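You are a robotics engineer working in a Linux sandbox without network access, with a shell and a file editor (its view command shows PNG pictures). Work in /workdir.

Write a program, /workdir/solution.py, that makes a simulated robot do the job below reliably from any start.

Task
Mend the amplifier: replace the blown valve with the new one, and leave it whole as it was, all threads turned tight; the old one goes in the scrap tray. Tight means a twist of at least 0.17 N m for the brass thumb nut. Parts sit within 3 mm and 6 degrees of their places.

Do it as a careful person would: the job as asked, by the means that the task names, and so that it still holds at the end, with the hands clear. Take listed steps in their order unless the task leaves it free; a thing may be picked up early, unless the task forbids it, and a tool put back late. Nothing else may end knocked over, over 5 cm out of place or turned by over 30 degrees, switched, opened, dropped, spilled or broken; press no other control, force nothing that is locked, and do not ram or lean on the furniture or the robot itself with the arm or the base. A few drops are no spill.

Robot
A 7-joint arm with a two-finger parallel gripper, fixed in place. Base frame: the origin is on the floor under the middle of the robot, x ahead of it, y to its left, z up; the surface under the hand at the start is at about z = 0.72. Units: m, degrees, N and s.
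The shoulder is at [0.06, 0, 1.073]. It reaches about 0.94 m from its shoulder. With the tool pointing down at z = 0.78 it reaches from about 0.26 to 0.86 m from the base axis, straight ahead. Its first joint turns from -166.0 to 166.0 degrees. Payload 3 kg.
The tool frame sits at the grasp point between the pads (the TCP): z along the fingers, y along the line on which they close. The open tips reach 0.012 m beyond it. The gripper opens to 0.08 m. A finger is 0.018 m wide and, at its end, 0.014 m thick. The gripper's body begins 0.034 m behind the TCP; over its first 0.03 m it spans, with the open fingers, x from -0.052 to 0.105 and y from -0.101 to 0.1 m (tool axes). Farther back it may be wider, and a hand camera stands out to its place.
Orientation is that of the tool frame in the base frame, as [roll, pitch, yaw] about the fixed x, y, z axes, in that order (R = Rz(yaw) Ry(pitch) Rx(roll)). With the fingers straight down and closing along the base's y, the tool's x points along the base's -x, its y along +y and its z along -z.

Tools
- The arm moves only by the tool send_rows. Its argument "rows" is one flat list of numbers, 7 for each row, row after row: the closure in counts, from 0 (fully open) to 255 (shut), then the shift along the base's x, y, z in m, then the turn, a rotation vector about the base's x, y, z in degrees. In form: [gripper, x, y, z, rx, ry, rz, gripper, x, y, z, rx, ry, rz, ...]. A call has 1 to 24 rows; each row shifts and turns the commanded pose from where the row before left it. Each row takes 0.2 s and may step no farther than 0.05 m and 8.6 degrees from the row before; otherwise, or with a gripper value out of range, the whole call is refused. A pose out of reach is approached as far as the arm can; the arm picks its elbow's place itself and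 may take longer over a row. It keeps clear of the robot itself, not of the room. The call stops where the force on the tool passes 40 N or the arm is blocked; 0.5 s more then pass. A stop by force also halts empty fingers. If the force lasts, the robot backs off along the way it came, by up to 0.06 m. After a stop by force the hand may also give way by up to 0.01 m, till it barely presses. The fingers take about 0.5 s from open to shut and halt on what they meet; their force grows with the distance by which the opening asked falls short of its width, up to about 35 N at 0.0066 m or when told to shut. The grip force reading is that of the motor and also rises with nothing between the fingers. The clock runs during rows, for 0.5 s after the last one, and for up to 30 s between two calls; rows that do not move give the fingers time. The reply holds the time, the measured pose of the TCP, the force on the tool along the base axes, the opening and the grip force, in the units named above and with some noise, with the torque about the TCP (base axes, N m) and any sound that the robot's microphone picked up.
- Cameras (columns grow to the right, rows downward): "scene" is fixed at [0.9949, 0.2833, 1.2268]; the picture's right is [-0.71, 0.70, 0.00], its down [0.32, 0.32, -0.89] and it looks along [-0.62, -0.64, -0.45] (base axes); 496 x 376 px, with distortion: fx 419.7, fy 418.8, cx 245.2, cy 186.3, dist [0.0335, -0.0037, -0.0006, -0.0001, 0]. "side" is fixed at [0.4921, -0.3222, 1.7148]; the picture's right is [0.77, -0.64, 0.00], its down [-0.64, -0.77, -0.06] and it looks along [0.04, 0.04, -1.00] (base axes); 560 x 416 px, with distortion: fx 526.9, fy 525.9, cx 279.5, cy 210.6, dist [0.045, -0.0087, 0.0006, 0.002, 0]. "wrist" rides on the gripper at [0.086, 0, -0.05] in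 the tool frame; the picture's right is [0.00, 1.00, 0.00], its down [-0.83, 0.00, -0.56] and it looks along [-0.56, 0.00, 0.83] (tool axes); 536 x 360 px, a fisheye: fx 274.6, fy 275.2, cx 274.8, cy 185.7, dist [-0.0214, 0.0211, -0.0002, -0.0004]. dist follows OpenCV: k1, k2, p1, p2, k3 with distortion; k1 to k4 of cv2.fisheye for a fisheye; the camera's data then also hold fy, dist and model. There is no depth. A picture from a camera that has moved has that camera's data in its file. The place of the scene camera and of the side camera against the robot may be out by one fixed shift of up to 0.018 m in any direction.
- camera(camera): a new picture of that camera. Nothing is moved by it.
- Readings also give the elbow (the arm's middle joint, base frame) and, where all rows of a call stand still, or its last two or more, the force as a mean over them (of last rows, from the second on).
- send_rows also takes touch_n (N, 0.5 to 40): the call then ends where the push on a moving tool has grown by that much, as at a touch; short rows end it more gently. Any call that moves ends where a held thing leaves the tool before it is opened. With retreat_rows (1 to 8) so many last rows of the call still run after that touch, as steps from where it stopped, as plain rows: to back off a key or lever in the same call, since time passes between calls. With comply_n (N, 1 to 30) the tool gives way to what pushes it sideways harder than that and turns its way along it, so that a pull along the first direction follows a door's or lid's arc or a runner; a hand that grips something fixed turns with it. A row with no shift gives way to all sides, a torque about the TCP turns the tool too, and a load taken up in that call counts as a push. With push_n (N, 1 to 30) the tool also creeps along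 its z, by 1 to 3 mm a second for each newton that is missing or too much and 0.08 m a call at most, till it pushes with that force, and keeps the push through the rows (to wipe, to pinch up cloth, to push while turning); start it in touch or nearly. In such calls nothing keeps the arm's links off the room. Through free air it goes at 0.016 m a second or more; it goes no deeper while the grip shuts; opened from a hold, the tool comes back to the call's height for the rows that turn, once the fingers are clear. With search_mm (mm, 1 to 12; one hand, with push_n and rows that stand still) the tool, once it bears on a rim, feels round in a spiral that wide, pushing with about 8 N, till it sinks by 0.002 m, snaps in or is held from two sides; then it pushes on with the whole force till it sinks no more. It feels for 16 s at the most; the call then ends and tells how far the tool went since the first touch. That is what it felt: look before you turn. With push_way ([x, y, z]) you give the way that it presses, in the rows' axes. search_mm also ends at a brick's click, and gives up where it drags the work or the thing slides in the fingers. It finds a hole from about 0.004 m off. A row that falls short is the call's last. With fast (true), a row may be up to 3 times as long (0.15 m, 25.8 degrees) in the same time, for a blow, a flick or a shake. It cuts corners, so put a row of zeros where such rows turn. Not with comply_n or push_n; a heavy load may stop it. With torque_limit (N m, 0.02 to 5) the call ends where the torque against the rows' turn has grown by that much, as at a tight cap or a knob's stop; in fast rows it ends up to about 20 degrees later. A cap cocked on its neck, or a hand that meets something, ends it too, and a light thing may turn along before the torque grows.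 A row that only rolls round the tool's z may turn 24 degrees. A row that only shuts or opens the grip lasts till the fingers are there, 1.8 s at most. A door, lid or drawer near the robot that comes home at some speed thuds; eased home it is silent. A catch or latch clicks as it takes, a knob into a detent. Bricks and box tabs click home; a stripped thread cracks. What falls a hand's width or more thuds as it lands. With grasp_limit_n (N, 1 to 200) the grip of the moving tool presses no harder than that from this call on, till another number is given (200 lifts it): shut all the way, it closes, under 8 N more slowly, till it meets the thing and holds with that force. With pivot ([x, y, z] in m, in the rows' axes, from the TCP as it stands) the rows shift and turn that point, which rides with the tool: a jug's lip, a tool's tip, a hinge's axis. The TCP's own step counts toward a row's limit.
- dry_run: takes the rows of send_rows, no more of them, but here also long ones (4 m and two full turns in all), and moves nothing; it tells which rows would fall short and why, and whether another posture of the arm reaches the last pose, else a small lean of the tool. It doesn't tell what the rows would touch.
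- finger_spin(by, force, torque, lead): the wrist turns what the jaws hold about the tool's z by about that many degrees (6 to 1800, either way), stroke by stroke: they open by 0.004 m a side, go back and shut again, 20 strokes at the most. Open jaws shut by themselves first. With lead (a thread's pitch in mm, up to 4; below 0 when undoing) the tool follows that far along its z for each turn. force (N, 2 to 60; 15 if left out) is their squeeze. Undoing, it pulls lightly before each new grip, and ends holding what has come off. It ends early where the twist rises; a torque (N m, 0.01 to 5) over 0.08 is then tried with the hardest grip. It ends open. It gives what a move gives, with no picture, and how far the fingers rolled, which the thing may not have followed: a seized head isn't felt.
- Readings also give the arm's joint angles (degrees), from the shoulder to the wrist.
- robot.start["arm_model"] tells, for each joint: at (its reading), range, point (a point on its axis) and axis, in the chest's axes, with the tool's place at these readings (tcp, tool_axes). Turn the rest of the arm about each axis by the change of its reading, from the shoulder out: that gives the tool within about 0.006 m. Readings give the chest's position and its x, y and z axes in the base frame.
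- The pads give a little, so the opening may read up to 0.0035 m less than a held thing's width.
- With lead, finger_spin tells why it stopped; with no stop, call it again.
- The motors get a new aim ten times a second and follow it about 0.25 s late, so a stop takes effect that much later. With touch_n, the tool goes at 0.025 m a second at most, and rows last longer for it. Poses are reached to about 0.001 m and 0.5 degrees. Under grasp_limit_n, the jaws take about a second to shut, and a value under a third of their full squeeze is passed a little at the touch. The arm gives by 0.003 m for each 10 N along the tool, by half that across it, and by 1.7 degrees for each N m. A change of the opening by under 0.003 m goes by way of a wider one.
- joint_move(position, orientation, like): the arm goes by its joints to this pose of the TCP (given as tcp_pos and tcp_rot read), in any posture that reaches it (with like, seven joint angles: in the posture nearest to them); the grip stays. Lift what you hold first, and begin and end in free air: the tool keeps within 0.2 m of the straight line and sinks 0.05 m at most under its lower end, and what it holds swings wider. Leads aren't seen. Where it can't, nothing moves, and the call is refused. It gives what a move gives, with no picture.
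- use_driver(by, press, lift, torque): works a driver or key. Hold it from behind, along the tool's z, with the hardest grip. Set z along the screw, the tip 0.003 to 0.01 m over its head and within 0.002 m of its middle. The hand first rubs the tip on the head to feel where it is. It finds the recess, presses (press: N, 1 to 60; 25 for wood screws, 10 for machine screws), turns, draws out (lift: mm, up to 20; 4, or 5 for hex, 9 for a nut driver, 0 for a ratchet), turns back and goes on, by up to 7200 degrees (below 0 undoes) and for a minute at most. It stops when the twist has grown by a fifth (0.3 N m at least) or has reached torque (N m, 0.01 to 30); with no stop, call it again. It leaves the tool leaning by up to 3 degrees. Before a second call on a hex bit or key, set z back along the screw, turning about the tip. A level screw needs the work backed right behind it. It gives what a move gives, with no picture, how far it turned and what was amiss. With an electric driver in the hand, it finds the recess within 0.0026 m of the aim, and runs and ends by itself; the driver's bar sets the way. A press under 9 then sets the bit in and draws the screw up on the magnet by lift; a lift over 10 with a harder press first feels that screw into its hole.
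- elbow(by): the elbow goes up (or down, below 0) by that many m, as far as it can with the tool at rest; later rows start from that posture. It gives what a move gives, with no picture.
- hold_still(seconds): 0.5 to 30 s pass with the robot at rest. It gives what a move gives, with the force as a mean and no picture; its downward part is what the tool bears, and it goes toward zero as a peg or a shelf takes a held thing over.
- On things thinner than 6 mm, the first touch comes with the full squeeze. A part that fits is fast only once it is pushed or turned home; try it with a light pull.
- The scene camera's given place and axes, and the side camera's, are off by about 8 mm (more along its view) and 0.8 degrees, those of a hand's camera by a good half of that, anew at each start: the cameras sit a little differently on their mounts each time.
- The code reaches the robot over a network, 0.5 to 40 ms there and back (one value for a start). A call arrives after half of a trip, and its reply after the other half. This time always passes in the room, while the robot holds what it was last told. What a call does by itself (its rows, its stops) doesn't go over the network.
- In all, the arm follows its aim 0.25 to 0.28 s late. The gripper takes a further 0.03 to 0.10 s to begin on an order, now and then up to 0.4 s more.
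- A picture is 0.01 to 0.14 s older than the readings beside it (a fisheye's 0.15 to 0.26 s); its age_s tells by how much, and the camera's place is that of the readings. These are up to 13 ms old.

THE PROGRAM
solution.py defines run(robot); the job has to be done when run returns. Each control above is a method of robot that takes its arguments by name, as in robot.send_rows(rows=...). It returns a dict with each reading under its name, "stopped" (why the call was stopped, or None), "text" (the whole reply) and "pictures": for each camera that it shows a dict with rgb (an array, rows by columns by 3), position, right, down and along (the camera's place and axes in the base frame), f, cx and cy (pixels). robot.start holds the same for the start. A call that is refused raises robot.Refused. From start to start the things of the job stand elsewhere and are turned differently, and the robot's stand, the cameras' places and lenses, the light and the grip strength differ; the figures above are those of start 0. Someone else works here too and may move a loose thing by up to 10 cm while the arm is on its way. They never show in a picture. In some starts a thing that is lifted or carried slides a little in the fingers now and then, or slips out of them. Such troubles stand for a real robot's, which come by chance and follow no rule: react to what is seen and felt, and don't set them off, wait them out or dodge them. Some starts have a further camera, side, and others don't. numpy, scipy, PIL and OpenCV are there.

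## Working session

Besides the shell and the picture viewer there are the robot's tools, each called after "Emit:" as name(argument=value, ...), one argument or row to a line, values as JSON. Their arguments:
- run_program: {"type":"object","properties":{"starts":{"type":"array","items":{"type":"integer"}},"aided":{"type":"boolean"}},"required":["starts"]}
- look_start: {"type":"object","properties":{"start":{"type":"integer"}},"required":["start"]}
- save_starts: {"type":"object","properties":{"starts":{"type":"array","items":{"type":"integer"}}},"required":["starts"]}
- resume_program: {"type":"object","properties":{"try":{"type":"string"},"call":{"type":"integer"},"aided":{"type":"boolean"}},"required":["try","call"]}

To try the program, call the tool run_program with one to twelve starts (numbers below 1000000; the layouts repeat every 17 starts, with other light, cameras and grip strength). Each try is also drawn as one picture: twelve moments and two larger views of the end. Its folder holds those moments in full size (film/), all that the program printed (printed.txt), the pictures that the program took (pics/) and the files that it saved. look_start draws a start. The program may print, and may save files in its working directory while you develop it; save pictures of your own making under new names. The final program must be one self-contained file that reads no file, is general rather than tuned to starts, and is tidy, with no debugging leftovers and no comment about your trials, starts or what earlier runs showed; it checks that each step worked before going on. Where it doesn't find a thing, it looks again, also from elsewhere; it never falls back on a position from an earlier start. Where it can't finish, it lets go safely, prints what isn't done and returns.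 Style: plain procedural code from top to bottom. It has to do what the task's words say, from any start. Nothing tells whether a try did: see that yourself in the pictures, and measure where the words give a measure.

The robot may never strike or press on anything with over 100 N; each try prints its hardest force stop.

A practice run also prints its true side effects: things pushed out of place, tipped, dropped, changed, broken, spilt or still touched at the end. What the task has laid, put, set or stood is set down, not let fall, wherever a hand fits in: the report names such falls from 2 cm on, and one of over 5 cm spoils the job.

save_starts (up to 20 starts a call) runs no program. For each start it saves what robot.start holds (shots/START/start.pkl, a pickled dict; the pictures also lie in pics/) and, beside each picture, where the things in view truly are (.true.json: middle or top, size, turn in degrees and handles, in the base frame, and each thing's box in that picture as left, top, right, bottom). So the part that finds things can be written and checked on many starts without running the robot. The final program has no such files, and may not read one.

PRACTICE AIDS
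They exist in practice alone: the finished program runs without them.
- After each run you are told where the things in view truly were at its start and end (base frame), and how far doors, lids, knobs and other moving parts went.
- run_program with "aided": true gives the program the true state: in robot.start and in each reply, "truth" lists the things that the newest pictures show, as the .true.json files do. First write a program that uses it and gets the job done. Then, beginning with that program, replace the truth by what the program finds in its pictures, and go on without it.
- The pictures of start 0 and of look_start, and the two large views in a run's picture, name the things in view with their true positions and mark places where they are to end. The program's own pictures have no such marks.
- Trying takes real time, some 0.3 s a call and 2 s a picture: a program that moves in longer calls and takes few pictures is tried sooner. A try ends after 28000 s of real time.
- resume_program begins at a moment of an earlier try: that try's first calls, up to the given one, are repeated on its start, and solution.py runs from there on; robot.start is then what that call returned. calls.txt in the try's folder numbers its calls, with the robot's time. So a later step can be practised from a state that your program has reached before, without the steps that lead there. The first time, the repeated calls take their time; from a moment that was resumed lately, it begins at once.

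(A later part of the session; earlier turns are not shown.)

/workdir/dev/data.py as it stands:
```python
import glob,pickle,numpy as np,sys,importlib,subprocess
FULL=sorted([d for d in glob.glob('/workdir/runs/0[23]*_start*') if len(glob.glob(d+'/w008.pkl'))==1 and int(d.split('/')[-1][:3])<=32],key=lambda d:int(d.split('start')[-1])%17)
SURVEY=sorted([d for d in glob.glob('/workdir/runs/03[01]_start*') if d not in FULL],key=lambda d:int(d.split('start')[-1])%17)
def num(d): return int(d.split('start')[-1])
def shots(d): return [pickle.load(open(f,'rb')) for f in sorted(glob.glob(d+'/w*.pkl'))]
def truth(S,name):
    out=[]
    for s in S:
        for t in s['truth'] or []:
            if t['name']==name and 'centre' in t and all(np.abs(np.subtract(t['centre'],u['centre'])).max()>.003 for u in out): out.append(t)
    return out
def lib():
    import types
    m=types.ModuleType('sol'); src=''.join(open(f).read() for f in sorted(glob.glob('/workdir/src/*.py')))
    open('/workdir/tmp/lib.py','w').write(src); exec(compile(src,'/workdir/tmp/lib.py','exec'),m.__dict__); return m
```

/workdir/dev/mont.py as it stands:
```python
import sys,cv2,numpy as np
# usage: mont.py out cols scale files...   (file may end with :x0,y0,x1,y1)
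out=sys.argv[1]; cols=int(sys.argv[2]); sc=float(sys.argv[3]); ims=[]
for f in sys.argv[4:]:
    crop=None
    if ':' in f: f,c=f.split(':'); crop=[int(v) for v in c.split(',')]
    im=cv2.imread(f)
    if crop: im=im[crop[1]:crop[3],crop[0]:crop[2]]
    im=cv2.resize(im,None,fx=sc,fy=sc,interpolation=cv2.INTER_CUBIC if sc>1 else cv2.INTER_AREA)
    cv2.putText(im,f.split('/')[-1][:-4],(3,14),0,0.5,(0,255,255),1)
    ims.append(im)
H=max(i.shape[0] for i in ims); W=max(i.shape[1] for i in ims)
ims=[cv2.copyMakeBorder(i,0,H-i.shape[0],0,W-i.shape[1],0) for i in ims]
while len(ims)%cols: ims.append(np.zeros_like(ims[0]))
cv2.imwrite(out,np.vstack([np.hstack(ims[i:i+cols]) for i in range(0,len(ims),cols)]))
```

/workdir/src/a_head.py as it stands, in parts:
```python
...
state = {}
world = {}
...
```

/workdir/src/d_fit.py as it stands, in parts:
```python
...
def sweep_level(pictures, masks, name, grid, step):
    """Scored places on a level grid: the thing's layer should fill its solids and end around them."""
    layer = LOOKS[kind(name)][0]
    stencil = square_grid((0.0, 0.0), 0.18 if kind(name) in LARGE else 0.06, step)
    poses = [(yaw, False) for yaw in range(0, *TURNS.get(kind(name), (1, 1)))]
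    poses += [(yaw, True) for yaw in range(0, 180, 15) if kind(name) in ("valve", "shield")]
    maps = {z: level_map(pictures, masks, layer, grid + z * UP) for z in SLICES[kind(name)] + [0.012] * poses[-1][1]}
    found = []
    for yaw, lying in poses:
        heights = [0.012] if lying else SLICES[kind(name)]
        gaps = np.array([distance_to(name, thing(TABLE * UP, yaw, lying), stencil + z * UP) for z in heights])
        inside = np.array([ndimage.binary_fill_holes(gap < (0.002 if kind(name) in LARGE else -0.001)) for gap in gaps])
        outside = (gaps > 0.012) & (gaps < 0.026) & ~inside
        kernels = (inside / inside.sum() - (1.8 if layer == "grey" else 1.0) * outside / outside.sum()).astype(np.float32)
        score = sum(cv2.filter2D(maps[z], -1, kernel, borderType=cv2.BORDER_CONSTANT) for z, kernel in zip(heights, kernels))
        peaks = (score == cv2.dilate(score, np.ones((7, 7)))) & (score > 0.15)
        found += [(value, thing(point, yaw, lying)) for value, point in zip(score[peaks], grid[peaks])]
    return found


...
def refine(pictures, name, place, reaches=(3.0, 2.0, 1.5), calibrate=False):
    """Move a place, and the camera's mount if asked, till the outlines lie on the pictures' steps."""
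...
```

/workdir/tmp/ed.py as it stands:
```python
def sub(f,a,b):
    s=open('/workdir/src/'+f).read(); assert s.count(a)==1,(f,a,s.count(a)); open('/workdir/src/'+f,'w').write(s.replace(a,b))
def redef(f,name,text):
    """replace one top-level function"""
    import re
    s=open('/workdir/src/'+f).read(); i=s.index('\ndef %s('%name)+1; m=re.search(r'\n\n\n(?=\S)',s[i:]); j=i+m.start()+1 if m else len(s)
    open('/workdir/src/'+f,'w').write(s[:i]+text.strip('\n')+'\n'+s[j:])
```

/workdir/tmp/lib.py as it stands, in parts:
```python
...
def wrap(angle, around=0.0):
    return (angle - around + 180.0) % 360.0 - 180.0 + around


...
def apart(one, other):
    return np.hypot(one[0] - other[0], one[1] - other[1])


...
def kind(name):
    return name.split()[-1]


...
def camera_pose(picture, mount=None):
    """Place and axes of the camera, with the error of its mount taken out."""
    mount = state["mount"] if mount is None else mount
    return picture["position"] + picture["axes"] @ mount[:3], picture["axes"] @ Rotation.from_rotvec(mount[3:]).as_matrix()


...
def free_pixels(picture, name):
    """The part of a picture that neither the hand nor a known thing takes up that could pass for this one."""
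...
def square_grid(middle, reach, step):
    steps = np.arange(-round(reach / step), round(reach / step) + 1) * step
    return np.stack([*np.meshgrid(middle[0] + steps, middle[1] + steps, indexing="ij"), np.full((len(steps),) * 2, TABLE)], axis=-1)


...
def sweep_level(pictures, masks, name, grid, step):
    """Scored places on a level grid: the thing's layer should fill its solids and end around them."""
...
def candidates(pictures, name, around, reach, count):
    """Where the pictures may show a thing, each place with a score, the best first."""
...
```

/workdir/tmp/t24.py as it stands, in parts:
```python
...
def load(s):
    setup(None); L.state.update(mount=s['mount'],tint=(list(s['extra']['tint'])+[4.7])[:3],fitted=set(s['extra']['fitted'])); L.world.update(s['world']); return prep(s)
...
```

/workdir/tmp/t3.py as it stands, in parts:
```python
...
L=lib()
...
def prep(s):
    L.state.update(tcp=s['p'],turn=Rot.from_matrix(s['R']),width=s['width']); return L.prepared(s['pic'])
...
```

```bash
cd /workdir; for s in 18 19 37 21 23 41 42 43; do echo "#### $s"; grep -E '!!|BREAK|twist|END' runs/039_start$s/log.txt | cut -c1-230; done
```

```text
#### 18
!! put_on:new valve: there is no room for the hand at the new valve t383 c212 [0.4931 0.3305 0.9792] y92 l10 F [-0.5, 0.13, 0.47] Tz 0.01 w 0.0445 q3 33 q6 58 
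!! put_on:new valve: there is no room for the hand at the new valve t386 c215 [0.4933 0.3304 0.9768] y92 l10 F [0.09, 0.22, -0.16] Tz 0.01 w 0.059 q3 33 q6 58 
!! put_on:new valve: there is no room for the hand at the new valve t388 c218 [0.4933 0.3305 0.9768] y92 l10 F [0.13, -0.25, -0.12] Tz -0.01 w 0.074 q3 33 q6 58 
!! put_on:new valve: there is no room for the hand at the new valve t390 c221 [0.4932 0.331  0.9769] y92 l10 F [-0.32, 0.08, 0.32] Tz -0.02 w 0.08 q3 33 q6 58 
!! put_on:new valve: there is no room for the hand at the new valve t393 c224 [0.4934 0.3303 0.9768] y92 l10 F [0.07, -0.01, 0.1] Tz -0.02 w 0.08 q3 33 q6 58 
END t 393.8 real 542
#### 19
!! put_on_nut:left nut/grasp:left nut/confirm:amplifier: the amplifier is not where it was t598 c358 [0.6063 0.3888 0.8384] y-55 l-30 F [0.3, 0.09, -0.06] Tz 0.0 w 0.0399 q3 -48 q6 48 
  twist True [0.25, 0.26, 0.29, 0.39, 0.52]
  twist True [0.18, 0.09, -0.03, 0.17, 0.35, 0.4]
  twist True [0.19, -0.01, -0.12, 0.22, 0.25, 0.38, 0.36]
  twist True [0.3, 0.34, 0.34, 0.25, 0.17, 0.0, -0.03]
END t 828.5 real 1199
BREAK left nut turned 20.0 of 33 [-0.03, 0.04, -0.05, -0.2, -0.36, -0.25, -0.32, -0.18, -0.27, -0.22, -0.23]
BREAK right nut turned 36.0 of 36 [-0.47, -0.37, -0.25, -0.27, -0.2, -0.24, -0.12, -0.15, -0.11, -0.1, -0.07, -0.1]
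#### 37
!! put_on:cage/grasp:cage/confirm:cage: the cage is not where it was t569 c377 [0.4599 0.2257 0.8354] y-13 l-0 F [-0.36, -0.25, -0.17] Tz -0.03 w 0.0801 q3 -47 q6 27 
!! put_on:cage/find:cage: the cage was not found t649 c429 [0.4999 0.1598 0.9099] y59 l0 F [0.17, 0.04, -0.1] Tz -0.01 w 0.0801 q3 14 q6 35 
!! put_on:cage/find:cage: the cage was not found t714 c474 [0.5088 0.1595 0.9098] y59 l0 F [-0.11, -0.03, -0.11] Tz 0.0 w 0.0801 q3 16 q6 35 
!! put_on:cage/find:cage: the cage was not found t778 c519 [0.5067 0.1579 0.9085] y59 l0 F [0.22, 0.08, 0.07] Tz -0.01 w 0.0801 q3 18 q6 35 
!! put_on:cage/find:cage: the cage was not found t843 c564 [0.5166 0.1542 0.9105] y58 l-0 F [0.04, -0.35, 0.22] Tz 0.0 w 0.0801 q3 20 q6 36 
END t 843.5 real 1206
#### 21
  twist True [-0.02, 0.22, 0.23, 0.36, 0.4]
  twist True [0.16, 0.12, -0.12, -0.05, 0.28, 0.3, 0.28]
  twist False [0.18, 0.2, 0.18, 0.17, 0.05, 0.25, 0.22]
  twist True [0.33, 0.39]
  twist True [0.05, 0.53, 0.27]
END t 888.3 real 1225
BREAK left nut turned 22.0 of 36 [-0.06, -0.06, 0.12, -0.32, -0.42, -0.46, -0.21, -0.17, -0.07, -0.16, -0.13, -0.17]
BREAK right nut turned 4.0 of 36 [-0.16, -0.3, -0.24, -0.23, -0.15, 0.01, 0.02, 0.04, 0.13, -0.26, -0.35, -0.44]
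#### 23
  twist True [0.03, 0.2, 0.3, 0.43]
  twist True [0.14, 0.01, 0.05, 0.4, 0.43]
  twist True [0.26, 0.15, 0.25, 0.33, 0.27, 0.08, -0.07]
  twist True [0.1, 0.25, 0.51]
END t 827.5 real 1148
BREAK left nut turned 19.0 of 36 [-0.12, -0.04, 0.08, -0.04, -0.25, -0.39, -0.22, -0.22, -0.12, -0.15, -0.09, -0.21]
BREAK right nut turned 11.0 of 36 [-0.2, -0.18, -0.22, -0.1, -0.1, 0.04, 0.02, -0.23, -0.41, -0.33, -0.2, -0.12]
#### 41
  twist True [0.14, 0.1, 0.23, 0.37, 0.24, 0.53]
  twist True [0.28, 0.17, 0.09, -0.14, 0.24, 0.5]
  twist True [0.26, 0.45]
  twist True [0.09, 0.41, 0.4]
END t 844.7 real 1180
BREAK left nut turned 24.0 of 36 [0.08, -0.07, -0.26, -0.34, -0.26, -0.41, -0.21, -0.3, -0.12, -0.18, -0.08, -0.15]
BREAK right nut turned 9.0 of 36 [-0.23, -0.15, -0.25, -0.08, 0.03, -0.04, 0.23, -0.14, -0.27, -0.34, -0.22, -0.18]
#### 42
  twist True [0.29, 0.16, 0.2, 0.17, 0.1, -0.08, 0.36]
  twist True [0.35, 0.54]
!! put_on_nut:right nut/grasp:right nut: the fingers did not close on the right nut t648 c392 [ 0.4522 -0.2414  0.737 ] y61 l-30 F [-0.24, -0.01, 0.19] Tz 0.02 w 0.0 q3 -14 q6 42 
  twist True [0.32, 0.22, 0.1, -0.06, -0.07, 0.3, 0.42]
  twist True [0.42, 0.57]
END t 778.8 real 1105
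BREAK left nut turned 5.0 of 36 [-0.44, -0.21, -0.29, -0.29, -0.24, -0.16, -0.01, -0.07, 0.04, -0.24, -0.36, -0.25]
BREAK right nut turned 37.0 of 36 [-0.36, -0.39, -0.3, -0.25, -0.22, -0.13, -0.13, -0.15, -0.1, -0.06, -0.03, -0.04]
#### 43
!! put_on:cage/lift:cage: the cage did not come up with the hand t507 c314 [ 0.3584 -0.4704  0.88  ] y-55 l-0 F [-0.3, -0.7, 0.0] Tz 0.0 w 0.0004 q3 -5 q6 36 ['row 8: the held thing left the tool']
!! put_on_nut:left nut/seat:left nut/travel: the hand was stopped on its way t597 c373 [ 0.4387 -0.2688  0.9034] y18 l-30 F [-0.5, 1.2, -0.3] Tz 0.0 w 0.0001 q3 58 q6 26 ['row 8: the held thing left the tool']
!! put_on_nut:left nut/grasp:left nut/confirm:left nut: the left nut is not where it was t611 c382 [ 0.4646 -0.2636  0.7821] y15 l-30 F [-0.1, -0.38, -0.32] Tz -0.01 w 0.0401 q3 50 q6 -8 
!! put_on_nut:left nut/grasp:left nut/confirm:left nut: the left nut is not where it was t632 c395 [ 0.4817 -0.3272  0.7824] y30 l-30 F [0.18, -0.41, -0.2] Tz 0.01 w 0.0398 q3 48 q6 12 
!! put_on_nut:left nut/grasp:left nut/confirm:left nut: the left nut is not where it was t647 c404 [ 0.4823 -0.3271  0.7838] y30 l-30 F [0.21, -0.34, -0.38] Tz 0.01 w 0.0399 q3 51 q6 14 
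!! put_on_nut:left nut/grasp:left nut/confirm:left nut: the left nut is not where it was t662 c413 [ 0.4823 -0.3271  0.7817] y30 l-30 F [0.02, -0.23, -0.52] Tz 0.01 w 0.0399 q3 52 q6 16 
END t 664.9 real 893
```

```bash
cd /workdir; echo "#### 37"; grep -n -A22 -E '== put_on cage' runs/039_start37/log.txt | cut -c1-220 | head -60; grep -n -B1 -A6 'extra look' runs/039_start37/log.txt | cut -c1-200
```

```text
#### 37
101:== put_on cage t564 c373 real 820
102-  amp w036 (0.5513 0.4977 0.720 y301.8) 0.75 e -1.3 -29.4 y-0.2
103-  confirm cage w037 0.00 near 0.50 at 6.7 e -3.6 -3.9 tz 0.764 tilt 0 
104-!! put_on:cage/grasp:cage/confirm:cage: the cage is not where it was t569 c377 [0.4599 0.2257 0.8354] y-13 l-0 F [-0.36, -0.25, -0.17] Tz -0.03 w 0.0801 q3 -47 q6 27 
105-let_go t569 c377 [0.4599 0.2257 0.8354] y-13 l-0 F [-0.36, -0.25, -0.17] Tz -0.03 w 0.0801 q3 -47 q6 27 
106:== put_on cage t571 c379 real 830
107-  amp w038 (0.5513 0.4976 0.720 y301.8) 0.75 e -1.3 -29.4 y-0.2
108-== find cage t574 c381 real 833
109-  cand cage w040 
110-  inspect cage False False False
111-  cand cage w043 0.83(0.4643 0.2336 0.720 y168.0) 0.35(0.4943 0.2261 0.720 y168.0) 0.30(0.4148 0.2486 0.720 y156.0)
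112-  cand cage w045 
113-  inspect cage False False False
114-  cand cage w047 
115-  inspect cage False False False
116-  cand cage w049 
117-  inspect cage False False False
118-  cand cage w052 
119-  cand cage w055 0.45(0.4103 0.2486 0.720 y165.0) 0.38(0.5138 0.2216 0.720 y162.0) 0.17(0.5303 0.2096 0.720 y156.0)
120-  cand cage w057 
121-  inspect cage False False False
122-  cand cage w059 
123-  inspect cage False False False
124-  cand cage w061 
125-  inspect cage False False False
126-!! put_on:cage/find:cage: the cage was not found t649 c429 [0.4999 0.1598 0.9099] y59 l0 F [0.17, 0.04, -0.1] Tz -0.01 w 0.0801 q3 14 q6 35 
127-let_go t649 c429 [0.4999 0.1598 0.9099] y59 l0 F [0.17, 0.04, -0.1] Tz -0.01 w 0.0801 q3 14 q6 35 
128:== put_on cage t650 c430 real 925
129-  amp w062 (0.5514 0.4980 0.720 y301.7) 0.72 e -1.6 -29.1 y-0.3
130-== find cage t652 c432 real 929
131-  cand cage w065 0.82(0.4644 0.2340 0.720 y168.0) 0.36(0.4944 0.2265 0.720 y168.0) 0.29(0.4149 0.2490 0.720 y156.0)
132-  cand cage w067 
133-  inspect cage False False False
134-  cand cage w069 
135-  inspect cage False False False
136-  cand cage w071 
137-  inspect cage False False False
138-  cand cage w074 
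139-  cand cage w077 0.42(0.4014 0.2490 0.720 y168.0) 0.36(0.5169 0.2205 0.720 y162.0) 0.18(0.5394 0.2100 0.720 y156.0)
140-  cand cage w079 
141-  inspect cage False False False
142-  cand cage w081 
143-  inspect cage False False False
144-  cand cage w083 
145-  inspect cage False False False
146-!! put_on:cage/find:cage: the cage was not found t714 c474 [0.5088 0.1595 0.9098] y59 l0 F [-0.11, -0.03, -0.11] Tz 0.0 w 0.0801 q3 16 q6 35 
147-let_go t714 c474 [0.5088 0.1595 0.9098] y59 l0 F [-0.11, -0.03, -0.11] Tz 0.0 w 0.0801 q3 16 q6 35 
148:== put_on cage t715 c475 real 1010
149-  amp w084 (0.5513 0.4979 0.720 y301.7) 0.73 e -1.6 -29.3 y-0.3
150-== find cage t717 c477 real 1014
151-  cand cage w087 0.84(0.4643 0.2339 0.720 y168.0) 0.36(0.5003 0.2249 0.720 y168.0) 0.31(0.4148 0.2489 0.720 y156.0)
152-  cand cage w089 
153-  inspect cage False False False
154-  cand cage w091 
155-  inspect cage False False False
156-  cand cage w093 
157-  inspect cage False False False
158-  cand cage w096 
159-  cand cage w099 0.44(0.4028 0.2489 0.720 y168.0) 0.35(0.5183 0.2204 0.720 y165.0) 0.19(0.5363 0.2114 0.720 y156.0)
160-  cand cage w101 
25-  release (0.4628 0.3882 0.720 y-31.9) t146 c89 [0.  0.  0.4] y-32 l-30 F [-0.8, -0.7, 0.7] Tz 0.01 w 0.0239 q3 -38 q6 17 ['row 2: touch']
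26:  (extra look) (0.4628 0.3882 0.720 y-31.9)
27-  cand left nut w014 1.16(0.4628 0.3892 0.720 y0.0)
28-  inspect left nut True (0.4627 0.3890 0.720 y-31.9) e -0.3 1.0 tz 0.727 tilt 0
29-== take_off_nut right nut t154 c95 real 244
30-  amp w015 (0.5516 0.4978 0.720 y301.9) 0.75 e -1.9 -29.9 y-0.1
31-  nut_room [-30.  92.  74. 110.]
32-  confirm amplifier w016 0.67 near 0.67 at 0.0 e -1.9 -29.9 y-0.1 
--
47-  release (0.3818 0.3487 0.720 y136.9) t299 c195 [0. 0. 0.] y137 l-30 F [0.2, 0.5, -0.4] Tz 0.0 w 0.0228 q3 39 q6 19 ['row 24: touch']
48:  (extra look) (0.3818 0.3487 0.720 y136.9)
49-  cand right nut w018 1.11(0.3818 0.3482 0.720 y0.0)
50-  inspect right nut True (0.3822 0.3492 0.720 y136.9) e -0.8 1.2 tz 0.727 tilt 0
51-== take_off cage t309 c201 real 467
52-  amp w019 (0.5513 0.4973 0.720 y301.9) 0.74 e -1.1 -29.6 y-0.1
53-  confirm amplifier w020 0.40 near 0.40 at 0.0 e -1.1 -29.6 y-0.1 
54-  grasped t327 c213 [ 0.5 -0.3  0.2] y-58 l-0 F [-0.06, 0.23, 0.4] Tz 0.0 w 0.0517 q3 -30 q6 51 
--
56-  release (0.4624 0.2281 0.720 y-13.2) t344 c219 [0.  0.  1.2] y-13 l0 F [0.4, 0.6, -1.0] Tz 0.01 w 0.0517 q3 -28 q6 21 ['row 3: touch']
57:  (extra look) (0.4624 0.2281 0.720 y-13.2)
58-  cand cage w022 
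59-  inspect cage False False False
60-== take_off shield t350 c225 real 529
61-  amp w023 (0.5513 0.4976 0.720 y302.0) 0.75 e -1.4 -29.4 y-0.0
62-  confirm amplifier w024 0.62 near 0.62 at 0.0 e -1.4 -29.4 y-0.0 
63-  grasped t370 c239 [-0.6 -0.6  0.3] y-13 l-0 F [-0.46, -0.99, 0.45] Tz 0.05 w 0.0299 q3 -39 q6 54 
--
66-  release (0.3004 0.3871 0.720 y-13.0) t388 c248 [ 0.   0.  -0.1] y-13 l-0 F [-0.8, -0.7, 0.7] Tz 0.05 w 0.0299 q3 -35 q6 22 ['row 3: touch']
67:  (extra look) (0.3004 0.3871 0.720 y-13.0)
68-  cand shield w026 0.95(0.3004 0.3881 0.720 y0.0) 0.25(0.3218 0.3986 0.720 y27.0 L) 0.17(0.3408 0.4089 0.720 y27.0 L)
69-  inspect shield True (0.3009 0.3874 0.720 y-13.0) e -0.1 1.4 tz 0.751 tilt 0
70-== scrap blown valve t396 c254 real 593
71-  amp w027 (0.5513 0.4975 0.720 y302.0) 0.73 e -1.3 -29.5 y-0.0
72-  confirm amplifier w028 0.56 near 0.61 at 4.7 e -1.3 -29.5 y-0.0 
73-  grasped t414 c267 [-0.2 -0.3 -0.2] y-28 l-0 F [0.18, -0.04, -0.05] Tz 0.03 w 0.021 q3 -44 q6 55 
```

```bash
cd /workdir; echo "#### 43"; sed -n '/== put_on cage/,$p' runs/039_start43/log.txt | cut -c1-220
```

```text
#### 43
== put_on cage t485 c298 real 674
  amp w036 (0.5859 -0.2191 0.720 y260.5) 0.76 e 0.2 -31.5 y0.5
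  confirm cage w037 0.66 near 0.66 at 0.0 e 0.2 0.4 tz 0.764 tilt 0 
  grasped t503 c312 [ 0.4 -0.2 -1.1] y-55 l0 F [0.04, -0.01, 0.47] Tz 0.05 w 0.0519 q3 -3 q6 26 
   send t507 c314 [ 0.3584 -0.4704  0.88  ] y-55 l-0 F [-0.3, -0.7, 0.0] Tz 0.0 w 0.0004 q3 -5 q6 36 ['row 8: the held thing left the tool']
!! put_on:cage/lift:cage: the cage did not come up with the hand t507 c314 [ 0.3584 -0.4704  0.88  ] y-55 l-0 F [-0.3, -0.7, 0.0] Tz 0.0 w 0.0004 q3 -5 q6 36 ['row 8: the held thing left the tool']
let_go t507 c314 [ 0.3584 -0.4704  0.88  ] y-55 l-0 F [-0.3, -0.7, 0.0] Tz 0.0 w 0.0004 q3 -5 q6 36 ['row 8: the held thing left the tool']
== find cage t508 c315 real 700
  cand cage w039 0.80(0.3539 -0.4719 0.720 y126.0)
  inspect cage True (0.3541 -0.4719 0.720 y-54.4) e -0.9 0.1 tz 0.764 tilt 0
== put_on cage t513 c319 real 709
  amp w040 (0.5859 -0.2191 0.720 y260.4) 0.76 e 0.3 -31.5 y0.4
  confirm cage w041 0.62 near 0.62 at 0.0 e -0.9 0.1 tz 0.764 tilt 0 
  grasped t532 c333 [-0.  -0.9 -0.2] y-55 l0 F [-0.03, 0.11, 0.01] Tz 0.02 w 0.0519 q3 -5 q6 26 
  lifted t536 c335 [ 0.3551 -0.4727  0.887 ] y-55 l0 F [0.2, 0.3, -1.5] Tz 0.0 w 0.0519 q3 -7 q6 38 
   hop True x 0.2 y 0.2 z 15.8 [0.1, -0.7, -1.3] [0.02, -0.04, -0.01]
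   send t563 c350 [ 0.586  -0.2186  0.8403] y-99 l-1 F [0.92, 0.49, 0.53] Tz -0.01 w 0.0519 q3 1 q6 31 ['the tool went since the first touch: [0.0007, 0.001, -0.0148]', 'row 3: it sank and bears again, or is held from tw
  release (0.5859 -0.2191 0.768 y260.4) t563 c350 [ 0.8 -0.5  0.5] y-99 l-1 F [0.92, 0.49, 0.53] Tz -0.01 w 0.0519 q3 1 q6 31 ['the tool went since the first touch: [0.0007, 0.001, -0.0148]', 'row 3: it sank and bears ag
  top -0.1
== put_on_nut left nut t573 c357 real 787
  amp w042 (0.5863 -0.2189 0.720 y260.4) 0.76 e 0.1 -31.1 y0.4
  nut_room [-30. -72. -90. -54.]
  confirm left nut w043 0.60 near 0.68 at 1.5 e 0.4 0.2 tz 0.727 tilt 0 
  grasped t592 c369 [-0.4 -0.1  0.2] y18 l-30 F [0.27, -0.07, 0.27] Tz -0.04 w 0.0233 q3 54 q6 -11 
  lifted t595 c371 [ 0.4372 -0.2692  0.7725] y18 l-30 F [-0.6, 0.3, -0.5] Tz 0.03 w 0.0233 q3 55 q6 -5 
   send t597 c373 [ 0.4387 -0.2688  0.9034] y18 l-30 F [-0.5, 1.2, -0.3] Tz 0.0 w 0.0001 q3 58 q6 26 ['row 8: the held thing left the tool']
!! put_on_nut:left nut/seat:left nut/travel: the hand was stopped on its way t597 c373 [ 0.4387 -0.2688  0.9034] y18 l-30 F [-0.5, 1.2, -0.3] Tz 0.0 w 0.0001 q3 58 q6 26 ['row 8: the held thing left the tool']
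let_go t597 c373 [ 0.4387 -0.2688  0.9034] y18 l-30 F [-0.5, 1.2, -0.3] Tz 0.0 w 0.0001 q3 58 q6 26 ['row 8: the held thing left the tool']
== find left nut t598 c374 real 814
  cand left nut w045 1.13(0.4642 -0.2658 0.720 y0.0)
  inspect left nut True (0.4640 -0.2645 0.720 y0.0) e -2.0 2.5 tz 0.727 tilt 180
== put_on_nut left nut t605 c378 real 822
  amp w046 (0.5861 -0.2190 0.720 y260.5) 0.76 e 0.1 -31.3 y0.5
  nut_room [-30. -72. -90. -54.]
  confirm left nut w047 0.04 near 0.11 at 10.8 e -19.0 62.5 tz 0.727 tilt 180 
!! put_on_nut:left nut/grasp:left nut/confirm:left nut: the left nut is not where it was t611 c382 [ 0.4646 -0.2636  0.7821] y15 l-30 F [-0.1, -0.38, -0.32] Tz -0.01 w 0.0401 q3 50 q6 -8 
let_go t611 c382 [ 0.4646 -0.2636  0.7821] y15 l-30 F [-0.1, -0.38, -0.32] Tz -0.01 w 0.0401 q3 50 q6 -8 
== put_on_nut left nut t612 c383 real 831
  amp w048 (0.5861 -0.2187 0.720 y260.3) 0.76 e -0.0 -31.4 y0.3
  nut_room [-30. -72. -90. -54.]
== find left nut t615 c385 real 836
  cand left nut w050 1.05(0.4805 -0.3245 0.720 y0.0)
  cand left nut w052 1.05(0.4805 -0.3260 0.720 y0.0)
  inspect left nut True (0.4813 -0.3262 0.720 y0.0) e -1.7 0.8 tz 0.727 tilt 180
  confirm left nut w053 0.02 near 0.48 at 4.2 e -1.7 0.8 tz 0.727 tilt 180 
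!! put_on_nut:left nut/grasp:left nut/confirm:left nut: the left nut is not where it was t632 c395 [ 0.4817 -0.3272  0.7824] y30 l-30 F [0.18, -0.41, -0.2] Tz 0.01 w 0.0398 q3 48 q6 12 
let_go t632 c395 [ 0.4817 -0.3272  0.7824] y30 l-30 F [0.18, -0.41, -0.2] Tz 0.01 w 0.0398 q3 48 q6 12 
== put_on_nut left nut t633 c396 real 856
  amp w054 (0.5862 -0.2190 0.720 y260.5) 0.77 e 0.1 -31.2 y0.5
  nut_room [-30. -72. -90. -54.]
== find left nut t636 c398 real 862
  cand left nut w056 1.06(0.4813 -0.3262 0.720 y0.0)
  inspect left nut True (0.4815 -0.3262 0.720 y0.0) e -1.5 0.8 tz 0.727 tilt 180
  confirm left nut w057 0.05 near 0.47 at 5.4 e -1.5 0.8 tz 0.727 tilt 180 
!! put_on_nut:left nut/grasp:left nut/confirm:left nut: the left nut is not where it was t647 c404 [ 0.4823 -0.3271  0.7838] y30 l-30 F [0.21, -0.34, -0.38] Tz 0.01 w 0.0399 q3 51 q6 14 
let_go t647 c404 [ 0.4823 -0.3271  0.7838] y30 l-30 F [0.21, -0.34, -0.38] Tz 0.01 w 0.0399 q3 51 q6 14 
== put_on_nut left nut t648 c405 real 875
  amp w058 (0.5860 -0.2188 0.720 y260.4) 0.78 e 0.0 -31.4 y0.4
  nut_room [-30. -72. -90. -54.]
== find left nut t652 c407 real 879
  cand left nut w060 1.08(0.4815 -0.3262 0.720 y0.0)
  inspect left nut True (0.4809 -0.3263 0.720 y0.0) e -2.1 0.7 tz 0.727 tilt 180
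  confirm left nut w061 0.06 near 0.49 at 4.2 e -2.1 0.7 tz 0.727 tilt 180 
!! put_on_nut:left nut/grasp:left nut/confirm:left nut: the left nut is not where it was t662 c413 [ 0.4823 -0.3271  0.7817] y30 l-30 F [0.02, -0.23, -0.52] Tz 0.01 w 0.0399 q3 52 q6 16 
let_go t662 c413 [ 0.4823 -0.3271  0.7817] y30 l-30 F [0.02, -0.23, -0.52] Tz 0.01 w 0.0399 q3 52 q6 16 
END t 664.9 real 893
```

```bash
cd /workdir; python3 dev/mont.py tmp/m.png 2 1.0 runs/039_start37/w021.png runs/039_start37/w022.png runs/039_start37/w037.png runs/039_start37/w042.png; cat tmp/t24.py; cat tmp/t29.py
```

```text
import sys; sys.path.insert(0,'tmp')
from t3 import *
def items():
    for d in sorted(glob.glob('runs/036_*')):
        for f in sorted(glob.glob(d+'/w*.pkl')):
            s=pickle.load(open(f,'rb'))
            if s['tag']=='close':
                t=[t for t in s['truth'] if t['name']=='new valve'][0]
                yield f,s,t
def load(s):
    setup(None); L.state.update(mount=s['mount'],tint=(list(s['extra']['tint'])+[4.7])[:3],fitted=set(s['extra']['fitted'])); L.world.update(s['world']); return prep(s)
def strip(P,place,z=.011):
    xs=np.arange(-.042,.0421,.0004); ys=np.arange(-.016,.0161,.0004)
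    g=np.stack([*np.meshgrid(xs,ys),np.full((len(ys),len(xs)),z)],-1)
    return L.sample(P['rgb'].astype(np.float32),L.project(P,L.local(place,g)))
if __name__=='__main__':
    rows=[]
    for f,s,t in items():
        P=load(s); k=s['world']['new valve']; im=strip(P,L.thing([*t['centre'][:2],.72],k['yaw'],True))
        im=np.clip(im*90/im.mean(),0,255).astype(np.uint8)[:,:,::-1].copy(); cv2.putText(im,f[14:-4]+' %.0f'%L.wrap(t['yaw']-k['yaw']),(3,10),0,0.35,(0,255,255),1); rows.append(im)
    while len(rows)%6: rows.append(rows[0]*0)
    cv2.imwrite('tmp/m.png',np.vstack([np.hstack(rows[i:i+6]) for i in range(0,len(rows),6)]))
import sys; sys.path.insert(0,'tmp')
from t24 import *
def overlay(P,name,place,col):
    im=P['rgb'][:,:,::-1].copy(); im=cv2.resize(im,None,fx=2,fy=2,interpolation=cv2.INTER_CUBIC)
    for _,_,pts,_ in L.outlines([P],name,place):
        for p in L.project(P,L.placed(name,place,pts)): cv2.circle(im,(int(p[0]*2+.5),int(p[1]*2+.5)),1,col,-1)
    return im
if __name__=='__main__':
    S=shots('runs/037_start28'); s=S[29]; P=load(s); a=s['world']['amplifier']
    for r in ((8,5,3,2,1.5),(5,3,2,1.5),(3,2,1.5)):
        q=L.refine([P],'amplifier',a,r); print(r,q['at'],q['yaw'],L.fit_of([P],'amplifier',q))
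    q=L.refine([P],'amplifier',a,(8,5,3,2,1.5))
    cv2.imwrite('tmp/m.png',np.hstack([overlay(P,'amplifier',x,(0,255,255))[130:600,250:850] for x in (a,q)]))
```

View /workdir/tmp/m.png

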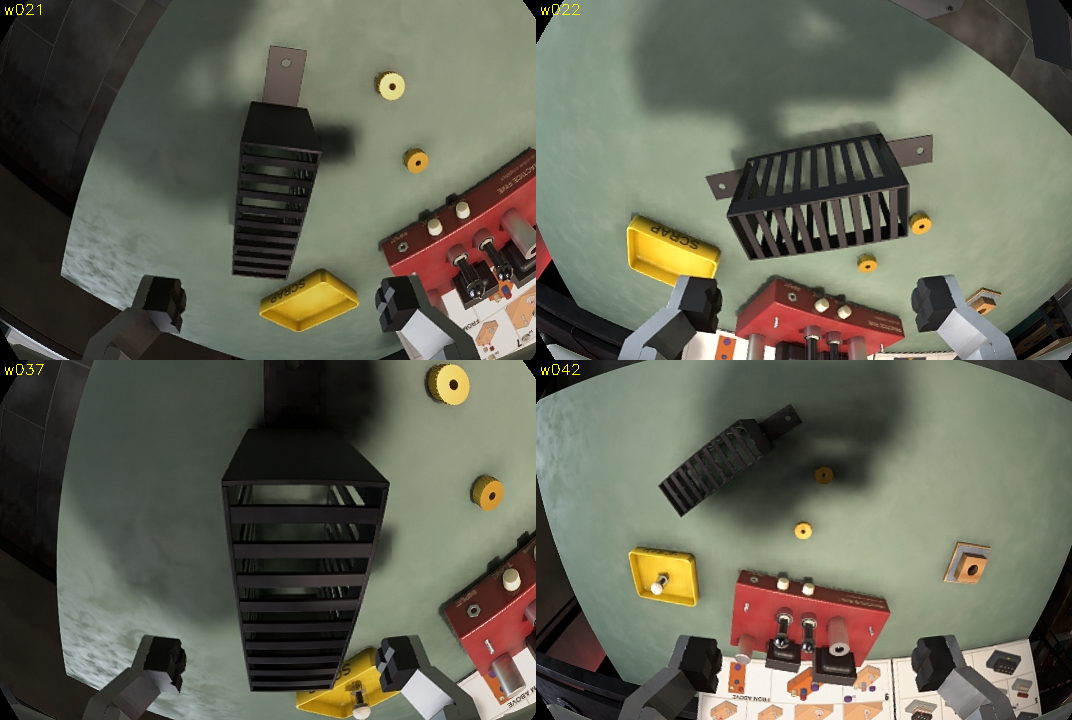

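```bash
cd /workdir; cat tmp/t3.py | head -40; cat > tmp/t40.py <<'E'
import sys; sys.path.insert(0,'tmp')
from t29 import *
S=shots('runs/039_start37')
def ld(s):
    P=load(s); L.state.update(fallen=set(),unsure=set()); return P
Ps=[ld(S[i]) for i in (21,22)]
name='cage'; around=L.world['cage']['at']
masks=[L.free_pixels(p,name) for p in Ps]
grid=L.square_grid(around,.18,.006)
f=sorted(L.sweep_level(Ps,masks,name,grid,.006),key=lambda o:-o[0])
print(f[:3]); print(L.state['tint'])
cv2.imwrite('tmp/m.png',np.vstack([np.hstack([p['grey']*255 for p in Ps]),np.hstack([m*255 for m in masks])]))
E
python3 tmp/t40.py
```

```text
import sys; sys.path.insert(0,'dev')
from data import *
import cv2, cam, time
from scipy.spatial.transform import Rotation as Rot
L=lib()
def setup(S):
    L.state.clear(); L.world.clear(); L.state.update(mount=np.zeros(6),fallen=set(),unsure=set(),fitted={'cage','shield','left nut','right nut'})
def prep(s):
    L.state.update(tcp=s['p'],turn=Rot.from_matrix(s['R']),width=s['width']); return L.prepared(s['pic'])
def amp_truth(S):
    xs={'valve cage':[0],'valve shield':[-.044],'tall output valve':[.004,.044],'brass thumb nut':[-.106,.106]}
    c=truth(S,'valve cage')[0]; h=L.heading(c['yaw']); X=[];P=[]
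    for n,x in xs.items():
        for t in truth(S,n):
            a=(np.array(t['centre'])-c['centre'])@h; X.append(min(x,key=lambda v:abs(v-a))); P.append(t['centre'][:2])
    a=truth(S,'practice amplifier')[0]
    k=np.polyfit(X,P,1); return L.thing([*k[1],.72],L.direction(k[0]))
if __name__=='__main__':
  for d in FULL:
    S=shots(d); setup(S); T=amp_truth(S); P=[prep(s) for s in S]; t0=time.time()
    place=L.thing(T['at']+(.003,-.003,0),T['yaw']+2)
    place,q=L.refine(P[1:2]+P[3:6],'amplifier',place,(12,8,5,3,2,1.5),True)
    e=(place['at']-T['at'])*1000
    print(num(d),'err x %.2f y %.2f yaw %.2f q %.2f'%(e@L.heading(T['yaw']),e@L.heading(T['yaw']+90),place['yaw']-T['yaw'],q),(L.state['mount'][:3]*1000).round(1),np.degrees(L.state['mount'][3:]).round(2),'%.1fs'%(time.time()-t0))
    pickle.dump((L.state['mount'],place),open('tmp/cal%d.pkl'%num(d),'wb'))
[(np.float32(0.30706328), {'at': array([0.31837174, 0.12014118, 0.72      ]), 'yaw': 132.0, 'lying': False}), (np.float32(0.3006067), {'at': array([0.33037174, 0.10814118, 0.72      ]), 'yaw': 138.0, 'lying': False}), (np.float32(0.2836451), {'at': array([0.32437174, 0.12014118, 0.72      ]), 'yaw': 126.0, 'lying': False})]
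[-0.07828092575073242, -0.14291095733642578, 5.034806728363037][ WARN:0@0.635] global loadsave.cpp:1063 imwrite_ Unsupported depth image for selected encoder is fallbacked to CV_8U.
```

View /workdir/tmp/m.png

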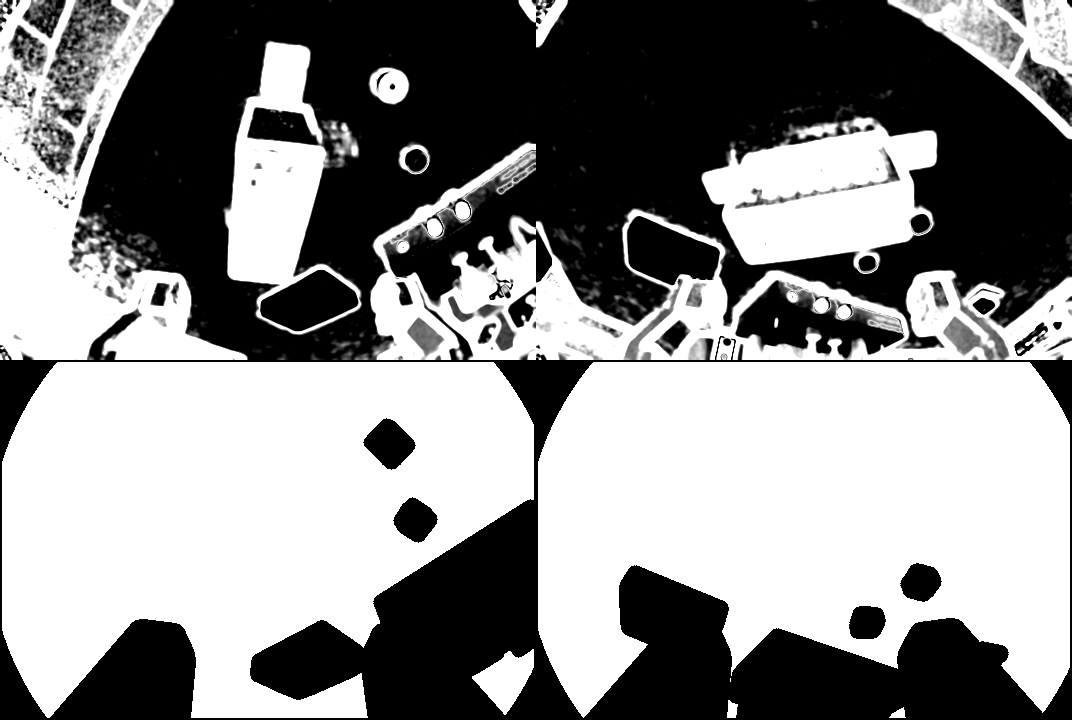

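```bash
cd /workdir; cat dev/data.py; for s in 18 19 37 21 23 41 42 43; do echo "#### $s"; grep -A2 'extra look' runs/039_start$s/log.txt | grep -E 'cand|inspect' | grep -v nut | cut -c1-150; done; grep -B8 '!!' runs/039_start42/log.txt | cut -c1-200;  grep -A8 '!!' runs/039_start42/log.txt | cut -c1-200; grep -B6 -A8 '!!' runs/039_start19/log.txt | cut -c1-200
```

```text
import glob,pickle,numpy as np,sys,importlib,subprocess
FULL=sorted([d for d in glob.glob('/workdir/runs/0[23]*_start*') if len(glob.glob(d+'/w008.pkl'))==1 and int(d.split('/')[-1][:3])<=32],key=lambda d:int(d.split('start')[-1])%17)
SURVEY=sorted([d for d in glob.glob('/workdir/runs/03[01]_start*') if d not in FULL],key=lambda d:int(d.split('start')[-1])%17)
def num(d): return int(d.split('start')[-1])
def shots(d): return [pickle.load(open(f,'rb')) for f in sorted(glob.glob(d+'/w*.pkl'))]
def truth(S,name):
    out=[]
    for s in S:
        for t in s['truth'] or []:
            if t['name']==name and 'centre' in t and all(np.abs(np.subtract(t['centre'],u['centre'])).max()>.003 for u in out): out.append(t)
    return out
def lib():
    import types
    m=types.ModuleType('sol'); src=''.join(open(f).read() for f in sorted(glob.glob('/workdir/src/*.py')))
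    open('/workdir/tmp/lib.py','w').write(src); exec(compile(src,'/workdir/tmp/lib.py','exec'),m.__dict__); return m
#### 18
  cand cage w022 
  inspect cage False False False
  cand shield w026 1.10(0.6041 0.1101 0.720 y0.0) 0.30(0.6357 0.1067 0.720 y99.0 L) 0.28(0.6477 0.0919 0.720 y153.0 L)
  inspect shield True (0.6042 0.1096 0.720 y-43.2) e 0.2 0.6 tz 0.751 tilt 0
#### 19
  cand cage w022 0.83(0.6246 0.0354 0.720 y3.0)
  inspect cage True (0.6244 0.0352 0.720 y-177.5) e 0.4 0.2 tz 0.764 tilt 0
  cand shield w026 1.02(0.4045 0.3147 0.720 y0.0) 0.32(0.4242 0.3349 0.720 y132.0 L) 0.28(0.4465 0.3087 0.720 y171.0 L)
  inspect shield True (0.4045 0.3139 0.720 y-41.2) e 0.5 -0.1 tz 0.751 tilt 0
#### 37
  cand cage w022 
  inspect cage False False False
  cand shield w026 0.95(0.3004 0.3881 0.720 y0.0) 0.25(0.3218 0.3986 0.720 y27.0 L) 0.17(0.3408 0.4089 0.720 y27.0 L)
  inspect shield True (0.3009 0.3874 0.720 y-13.0) e -0.1 1.4 tz 0.751 tilt 0
#### 21
  cand cage w022 0.81(0.6444 0.0011 0.720 y138.0)
  inspect cage True (0.6443 0.0013 0.720 y138.2) e 0.3 -0.7 tz 0.764 tilt 0
  cand shield w026 1.02(0.4247 0.2603 0.720 y0.0) 0.25(0.4487 0.2618 0.720 y6.0 L) 0.24(0.4405 0.2738 0.720 y120.0 L)
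  inspect shield True (0.4250 0.2602 0.720 y-41.2) e 1.0 -0.8 tz 0.751 tilt 0
#### 23
  cand cage w022 
  inspect cage False False False
  cand shield w026 0.98(0.4944 0.2152 0.720 y0.0) 0.28(0.5188 0.2242 0.720 y108.0 L) 0.16(0.5289 0.2043 0.720 y42.0 L)
  inspect shield True (0.4938 0.2150 0.720 y-45.4) e -1.2 0.0 tz 0.751 tilt 0
#### 41
  cand cage w024 0.78(0.4415 -0.2705 0.720 y120.0)
  inspect cage True (0.4411 -0.2693 0.720 y-61.2) e 1.1 0.7 tz 0.764 tilt 0
  cand shield w028 0.90(0.5198 -0.0088 0.720 y0.0) 0.28(0.5498 -0.0118 0.720 y90.0 L) 0.10(0.5438 0.0152 0.720 y12.0 L)
  inspect shield True (0.5203 -0.0091 0.720 y-60.8) e 0.3 0.9 tz 0.751 tilt 0
#### 42
  cand cage w022 0.55(0.4343 -0.3626 0.720 y135.0)
  inspect cage True (0.4319 -0.3606 0.720 y-44.6) e 0.9 1.4 tz 0.764 tilt 0
  cand shield w026 0.99(0.4318 -0.1421 0.720 y0.0) 0.25(0.4558 -0.1406 0.720 y6.0 L) 0.24(0.4530 -0.1571 0.720 y75.0 L)
  inspect shield True (0.4319 -0.1414 0.720 y-88.9) e -0.1 0.6 tz 0.751 tilt 0
#### 43
  cand cage w022 
  inspect cage False False False
  cand shield w026 0.96(0.6383 -0.0098 0.720 y0.0) 0.25(0.6668 -0.0143 0.720 y90.0 L) 0.21(0.6634 -0.0400 0.720 y177.0 L)
  inspect shield True (0.6376 -0.0091 0.720 y-54.9) e -1.4 0.9 tz 0.751 tilt 0
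  regrip t609 c360 [-0.3 -0.1  0. ] y-81 l-30 F [-0.14, 0.01, 0.17] Tz 0.08 w 0.024 q3 -43 q6 30 
  twist True [0.29, 0.16, 0.2, 0.17, 0.1, -0.08, 0.36]
  regrip t620 c372 [-0.3 -0.3 -0.2] y-81 l-30 F [-1.98, 0.27, 0.44] Tz -0.13 w 0.023 q3 -44 q6 31 
  twist True [0.35, 0.54]
== put_on_nut right nut t626 c378 real 892
  amp w042 (0.6414 -0.1505 0.720 y225.8) 0.75 e -1.0 -31.2 y-0.2
  nut_room [-30.  16.  -2.  34.]
  confirm right nut w043 0.65 near 0.67 at 2.1 e 0.5 1.4 tz 0.727 tilt 0 
!! put_on_nut:right nut/grasp:right nut: the fingers did not close on the right nut t648 c392 [ 0.4522 -0.2414  0.737 ] y61 l-30 F [-0.24, -0.01, 0.19] Tz 0.02 w 0.0 q3 -14 q6 42 
!! put_on_nut:right nut/grasp:right nut: the fingers did not close on the right nut t648 c392 [ 0.4522 -0.2414  0.737 ] y61 l-30 F [-0.24, -0.01, 0.19] Tz 0.02 w 0.0 q3 -14 q6 42 
let_go t648 c392 [ 0.4522 -0.2414  0.737 ] y61 l-30 F [-0.24, -0.01, 0.19] Tz 0.02 w 0.0 q3 -14 q6 42 
== put_on_nut right nut t650 c394 real 915
  amp w044 (0.6419 -0.1508 0.720 y226.0) 0.77 e -1.3 -30.6 y-0.0
  nut_room [-30.  16.  -2.  34.]
== find right nut t655 c396 real 922
  cand right nut w046 0.93(0.4545 -0.3361 0.720 y0.0)
  cand right nut w048 1.13(0.4545 -0.3376 0.720 y0.0)
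  inspect right nut True (0.4553 -0.3369 0.720 y61.2) e 0.3 1.1 tz 0.727 tilt 0
  grasped t570 c337 [-0.3 -0.1  0. ] y-55 l-30 F [-0.19, -0.1, 0.24] Tz -0.05 w 0.0228 q3 -43 q6 21 
  lifted t573 c339 [0.4824 0.2743 0.7716] y-55 l-30 F [1.1, 0.9, -0.3] Tz 0.0 w 0.0228 q3 -47 q6 24 
  confirm amplifier w040 0.39 near 0.49 at 1.5 e 0.0 -30.2 y-0.4 held e 0.3 -0.8 tz 0.810 tilt 1 foot z 0.805
   hop True x 0.4 y 0.1 z 8.1 [0.0, -0.7, 0.4] [-0.04, -0.05, 0.02]
  release (0.6062 0.3888 0.770 y273.6) t594 c354 [ 0.3 -0.2  8.1] y-55 l-30 F [0.0, -0.7, 0.4] Tz 0.02 w 0.023 q3 -46 q6 45 ['row 12: touch']
  confirm amplifier w041 0.19 near 0.33 at 6.0 e 0.0 -30.2 y-0.4 
!! put_on_nut:left nut/grasp:left nut/confirm:amplifier: the amplifier is not where it was t598 c358 [0.6063 0.3888 0.8384] y-55 l-30 F [0.3, 0.09, -0.06] Tz 0.0 w 0.0399 q3 -48 q6 48 
let_go t598 c358 [0.6063 0.3888 0.8384] y-55 l-30 F [0.3, 0.09, -0.06] Tz 0.0 w 0.0399 q3 -48 q6 48 
== put_on_nut left nut t600 c360 real 858
  amp w042 (0.6137 0.2841 0.720 y273.1) 0.72 e -0.7 -29.3 y-0.9
  nut_room [-30. -55. -73. -37.]
  confirm amplifier w043 0.28 near 0.35 at 6.2 e -0.7 -29.3 y-0.9 
  grasped t618 c371 [-1.2 -1.1 -0.5] y-54 l-30 F [-1.83, -1.43, -0.13] Tz -0.02 w 0.0233 q3 -44 q6 45 
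  regrip t674 c399 [-0.2  0.2 -0.1] y-37 l-30 F [-0.39, -0.02, 0.24] Tz -0.01 w 0.0231 q3 -42 q6 30 
  twist True [0.25, 0.26, 0.29, 0.39, 0.52]
```

```bash
cd /workdir; cat > tmp/reg.py <<'E'
import sys; sys.path.insert(0,'tmp')
from t29 import *
from multiprocessing import Pool
TN={'cage':'valve cage','shield':'valve shield','left nut':'brass thumb nut','right nut':'brass thumb nut','tray':'scrap tray','holder':'spare valve holder'}
def ld(s):
    P=load(s); L.state.update(fallen=set(),unsure=set())
    for k in ('load',):
        if k in s['extra']: L.state[k]=s['extra'][k]; P=prep(s)
    return P
def pairs(kindname,pat='runs/0[34]*_start*'):
    out=[]
    for d in sorted(glob.glob(pat)):
        if int(d[5:8])<36: continue
        fs=sorted(glob.glob(d+'/w*.pkl')); tags=[pickle.load(open(f,'rb'))['tag'] for f in fs]; i=0
        while i<len(fs)-1:
            t=tags[i].split('/')[-1]
            if t.startswith('inspect:') and t.endswith(kindname) and tags[i+1]==tags[i]: out.append((fs[i],fs[i+1],t[8:])); i+=2
            else: i+=1
    return out
def one(a):
    S=[pickle.load(open(f,'rb')) for f in a[:2]]; name=a[2]
    Ps=[ld(s) for s in S]
    T=[t for s in S for t in s['truth'] or [] if t['name']==TN.get(name,name) and 'centre' in t]
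    lens,ax=L.camera_pose(Ps[0]); aim=lens+ax[:,2]*(lens[2]-.745)/-ax[2,2]; aim[2]=.72
    found=L.candidates(Ps,name,aim,.13,3)
    s='%s %s '%(a[0][5:-4],name)
    if not T: return s+'no truth '+' '.join('%.2f'%v for v,_ in found)
    t=min(T,key=lambda t:L.apart(t['centre'],aim))
    s+='off %.0f tilt %s '%(1000*L.apart(t['centre'],aim),t.get('tilt',0))
    if not found: return s+'NONE'
    p=found[0][1]; p=p if p['lying'] else L.refine(Ps,name,p)
    return s+'err %.1f yaw %.1f %s| '%(1000*L.apart(p['at'],t['centre']),L.wrap(2*(p['yaw']-t['yaw']))/2,'L' if p['lying'] else '')+' '.join('%.2f'%v for v,_ in found)
if __name__=='__main__':
    with Pool(4) as p:
        for r in p.map(one,pairs(sys.argv[1])): print(r)
E
nproc; python3 - <<'E'
import sys; sys.path.insert(0,'tmp')
from ed import *
sub('src/d_fit.py','(1.8 if layer == "grey" else 1.0)','(1.8 if kind(name) in ("valve", "shield") else 1.0)')
E
time python3 tmp/reg.py cage | head -50
```

```text
2
037_start16/w021 cage off 19 tilt 0 NONE
037_start22/w024 cage off 14 tilt 0 NONE
037_start28/w023 cage off 21 tilt 0 NONE
037_start32/w023 cage off 10 tilt 0 NONE
039_start18/w021 cage off 16 tilt 0 NONE
039_start19/w021 cage off 24 tilt 0 err 0.6 yaw 0.5 | 0.83
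039_start21/w021 cage off 16 tilt 0 err 0.8 yaw -0.9 | 0.79
039_start23/w021 cage off 15 tilt 0 NONE
039_start37/w021 cage off 8 tilt 0 NONE
039_start37/w039 cage off 6 tilt 0 NONE
039_start37/w044 cage off 7 tilt 0 NONE
039_start37/w046 cage off 24 tilt 0 NONE
039_start37/w048 cage off 59 tilt 0 NONE
039_start37/w056 cage off 65 tilt 0 NONE
039_start37/w058 cage off 45 tilt 0 NONE
039_start37/w060 cage off 63 tilt 0 NONE
039_start37/w066 cage off 5 tilt 0 NONE
039_start37/w068 cage off 22 tilt 0 NONE
039_start37/w070 cage off 55 tilt 0 NONE
039_start37/w078 cage off 71 tilt 0 NONE
039_start37/w080 cage off 47 tilt 0 NONE
039_start37/w082 cage off 74 tilt 0 NONE
039_start37/w088 cage off 12 tilt 0 NONE
039_start37/w090 cage off 31 tilt 0 NONE
039_start37/w092 cage off 58 tilt 0 NONE
039_start37/w100 cage off 69 tilt 0 NONE
039_start37/w102 cage off 50 tilt 0 NONE
039_start37/w104 cage off 68 tilt 0 NONE
039_start37/w110 cage off 8 tilt 0 NONE
039_start37/w112 cage off 30 tilt 0 NONE
039_start37/w114 cage off 56 tilt 0 NONE
039_start37/w122 cage off 63 tilt 0 NONE
039_start37/w124 cage off 41 tilt 0 NONE
039_start37/w126 cage off 81 tilt 0 NONE
039_start41/w023 cage off 11 tilt 0 err 1.3 yaw -0.2 | 0.79
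039_start42/w021 cage off 19 tilt 0 err 1.6 yaw -0.6 | 0.73
039_start43/w021 cage off 16 tilt 0 NONE
039_start43/w038 cage off 7 tilt 0 err 0.9 yaw 0.6 | 0.82Traceback (most recent call last):
  File "<stdin>", line 3, in <module>
  File "/workdir/tmp/ed.py", line 2, in sub
    s=open('/workdir/src/'+f).read(); assert s.count(a)==1,(f,a,s.count(a)); open('/workdir/src/'+f,'w').write(s.replace(a,b))
      ~~~~^^^^^^^^^^^^^^^^^^^
FileNotFoundError: [Errno 2] No such file or directory: '/workdir/src/src/d_fit.py'

real	0m6.534s
user	0m8.503s
sys	0m0.853s
```

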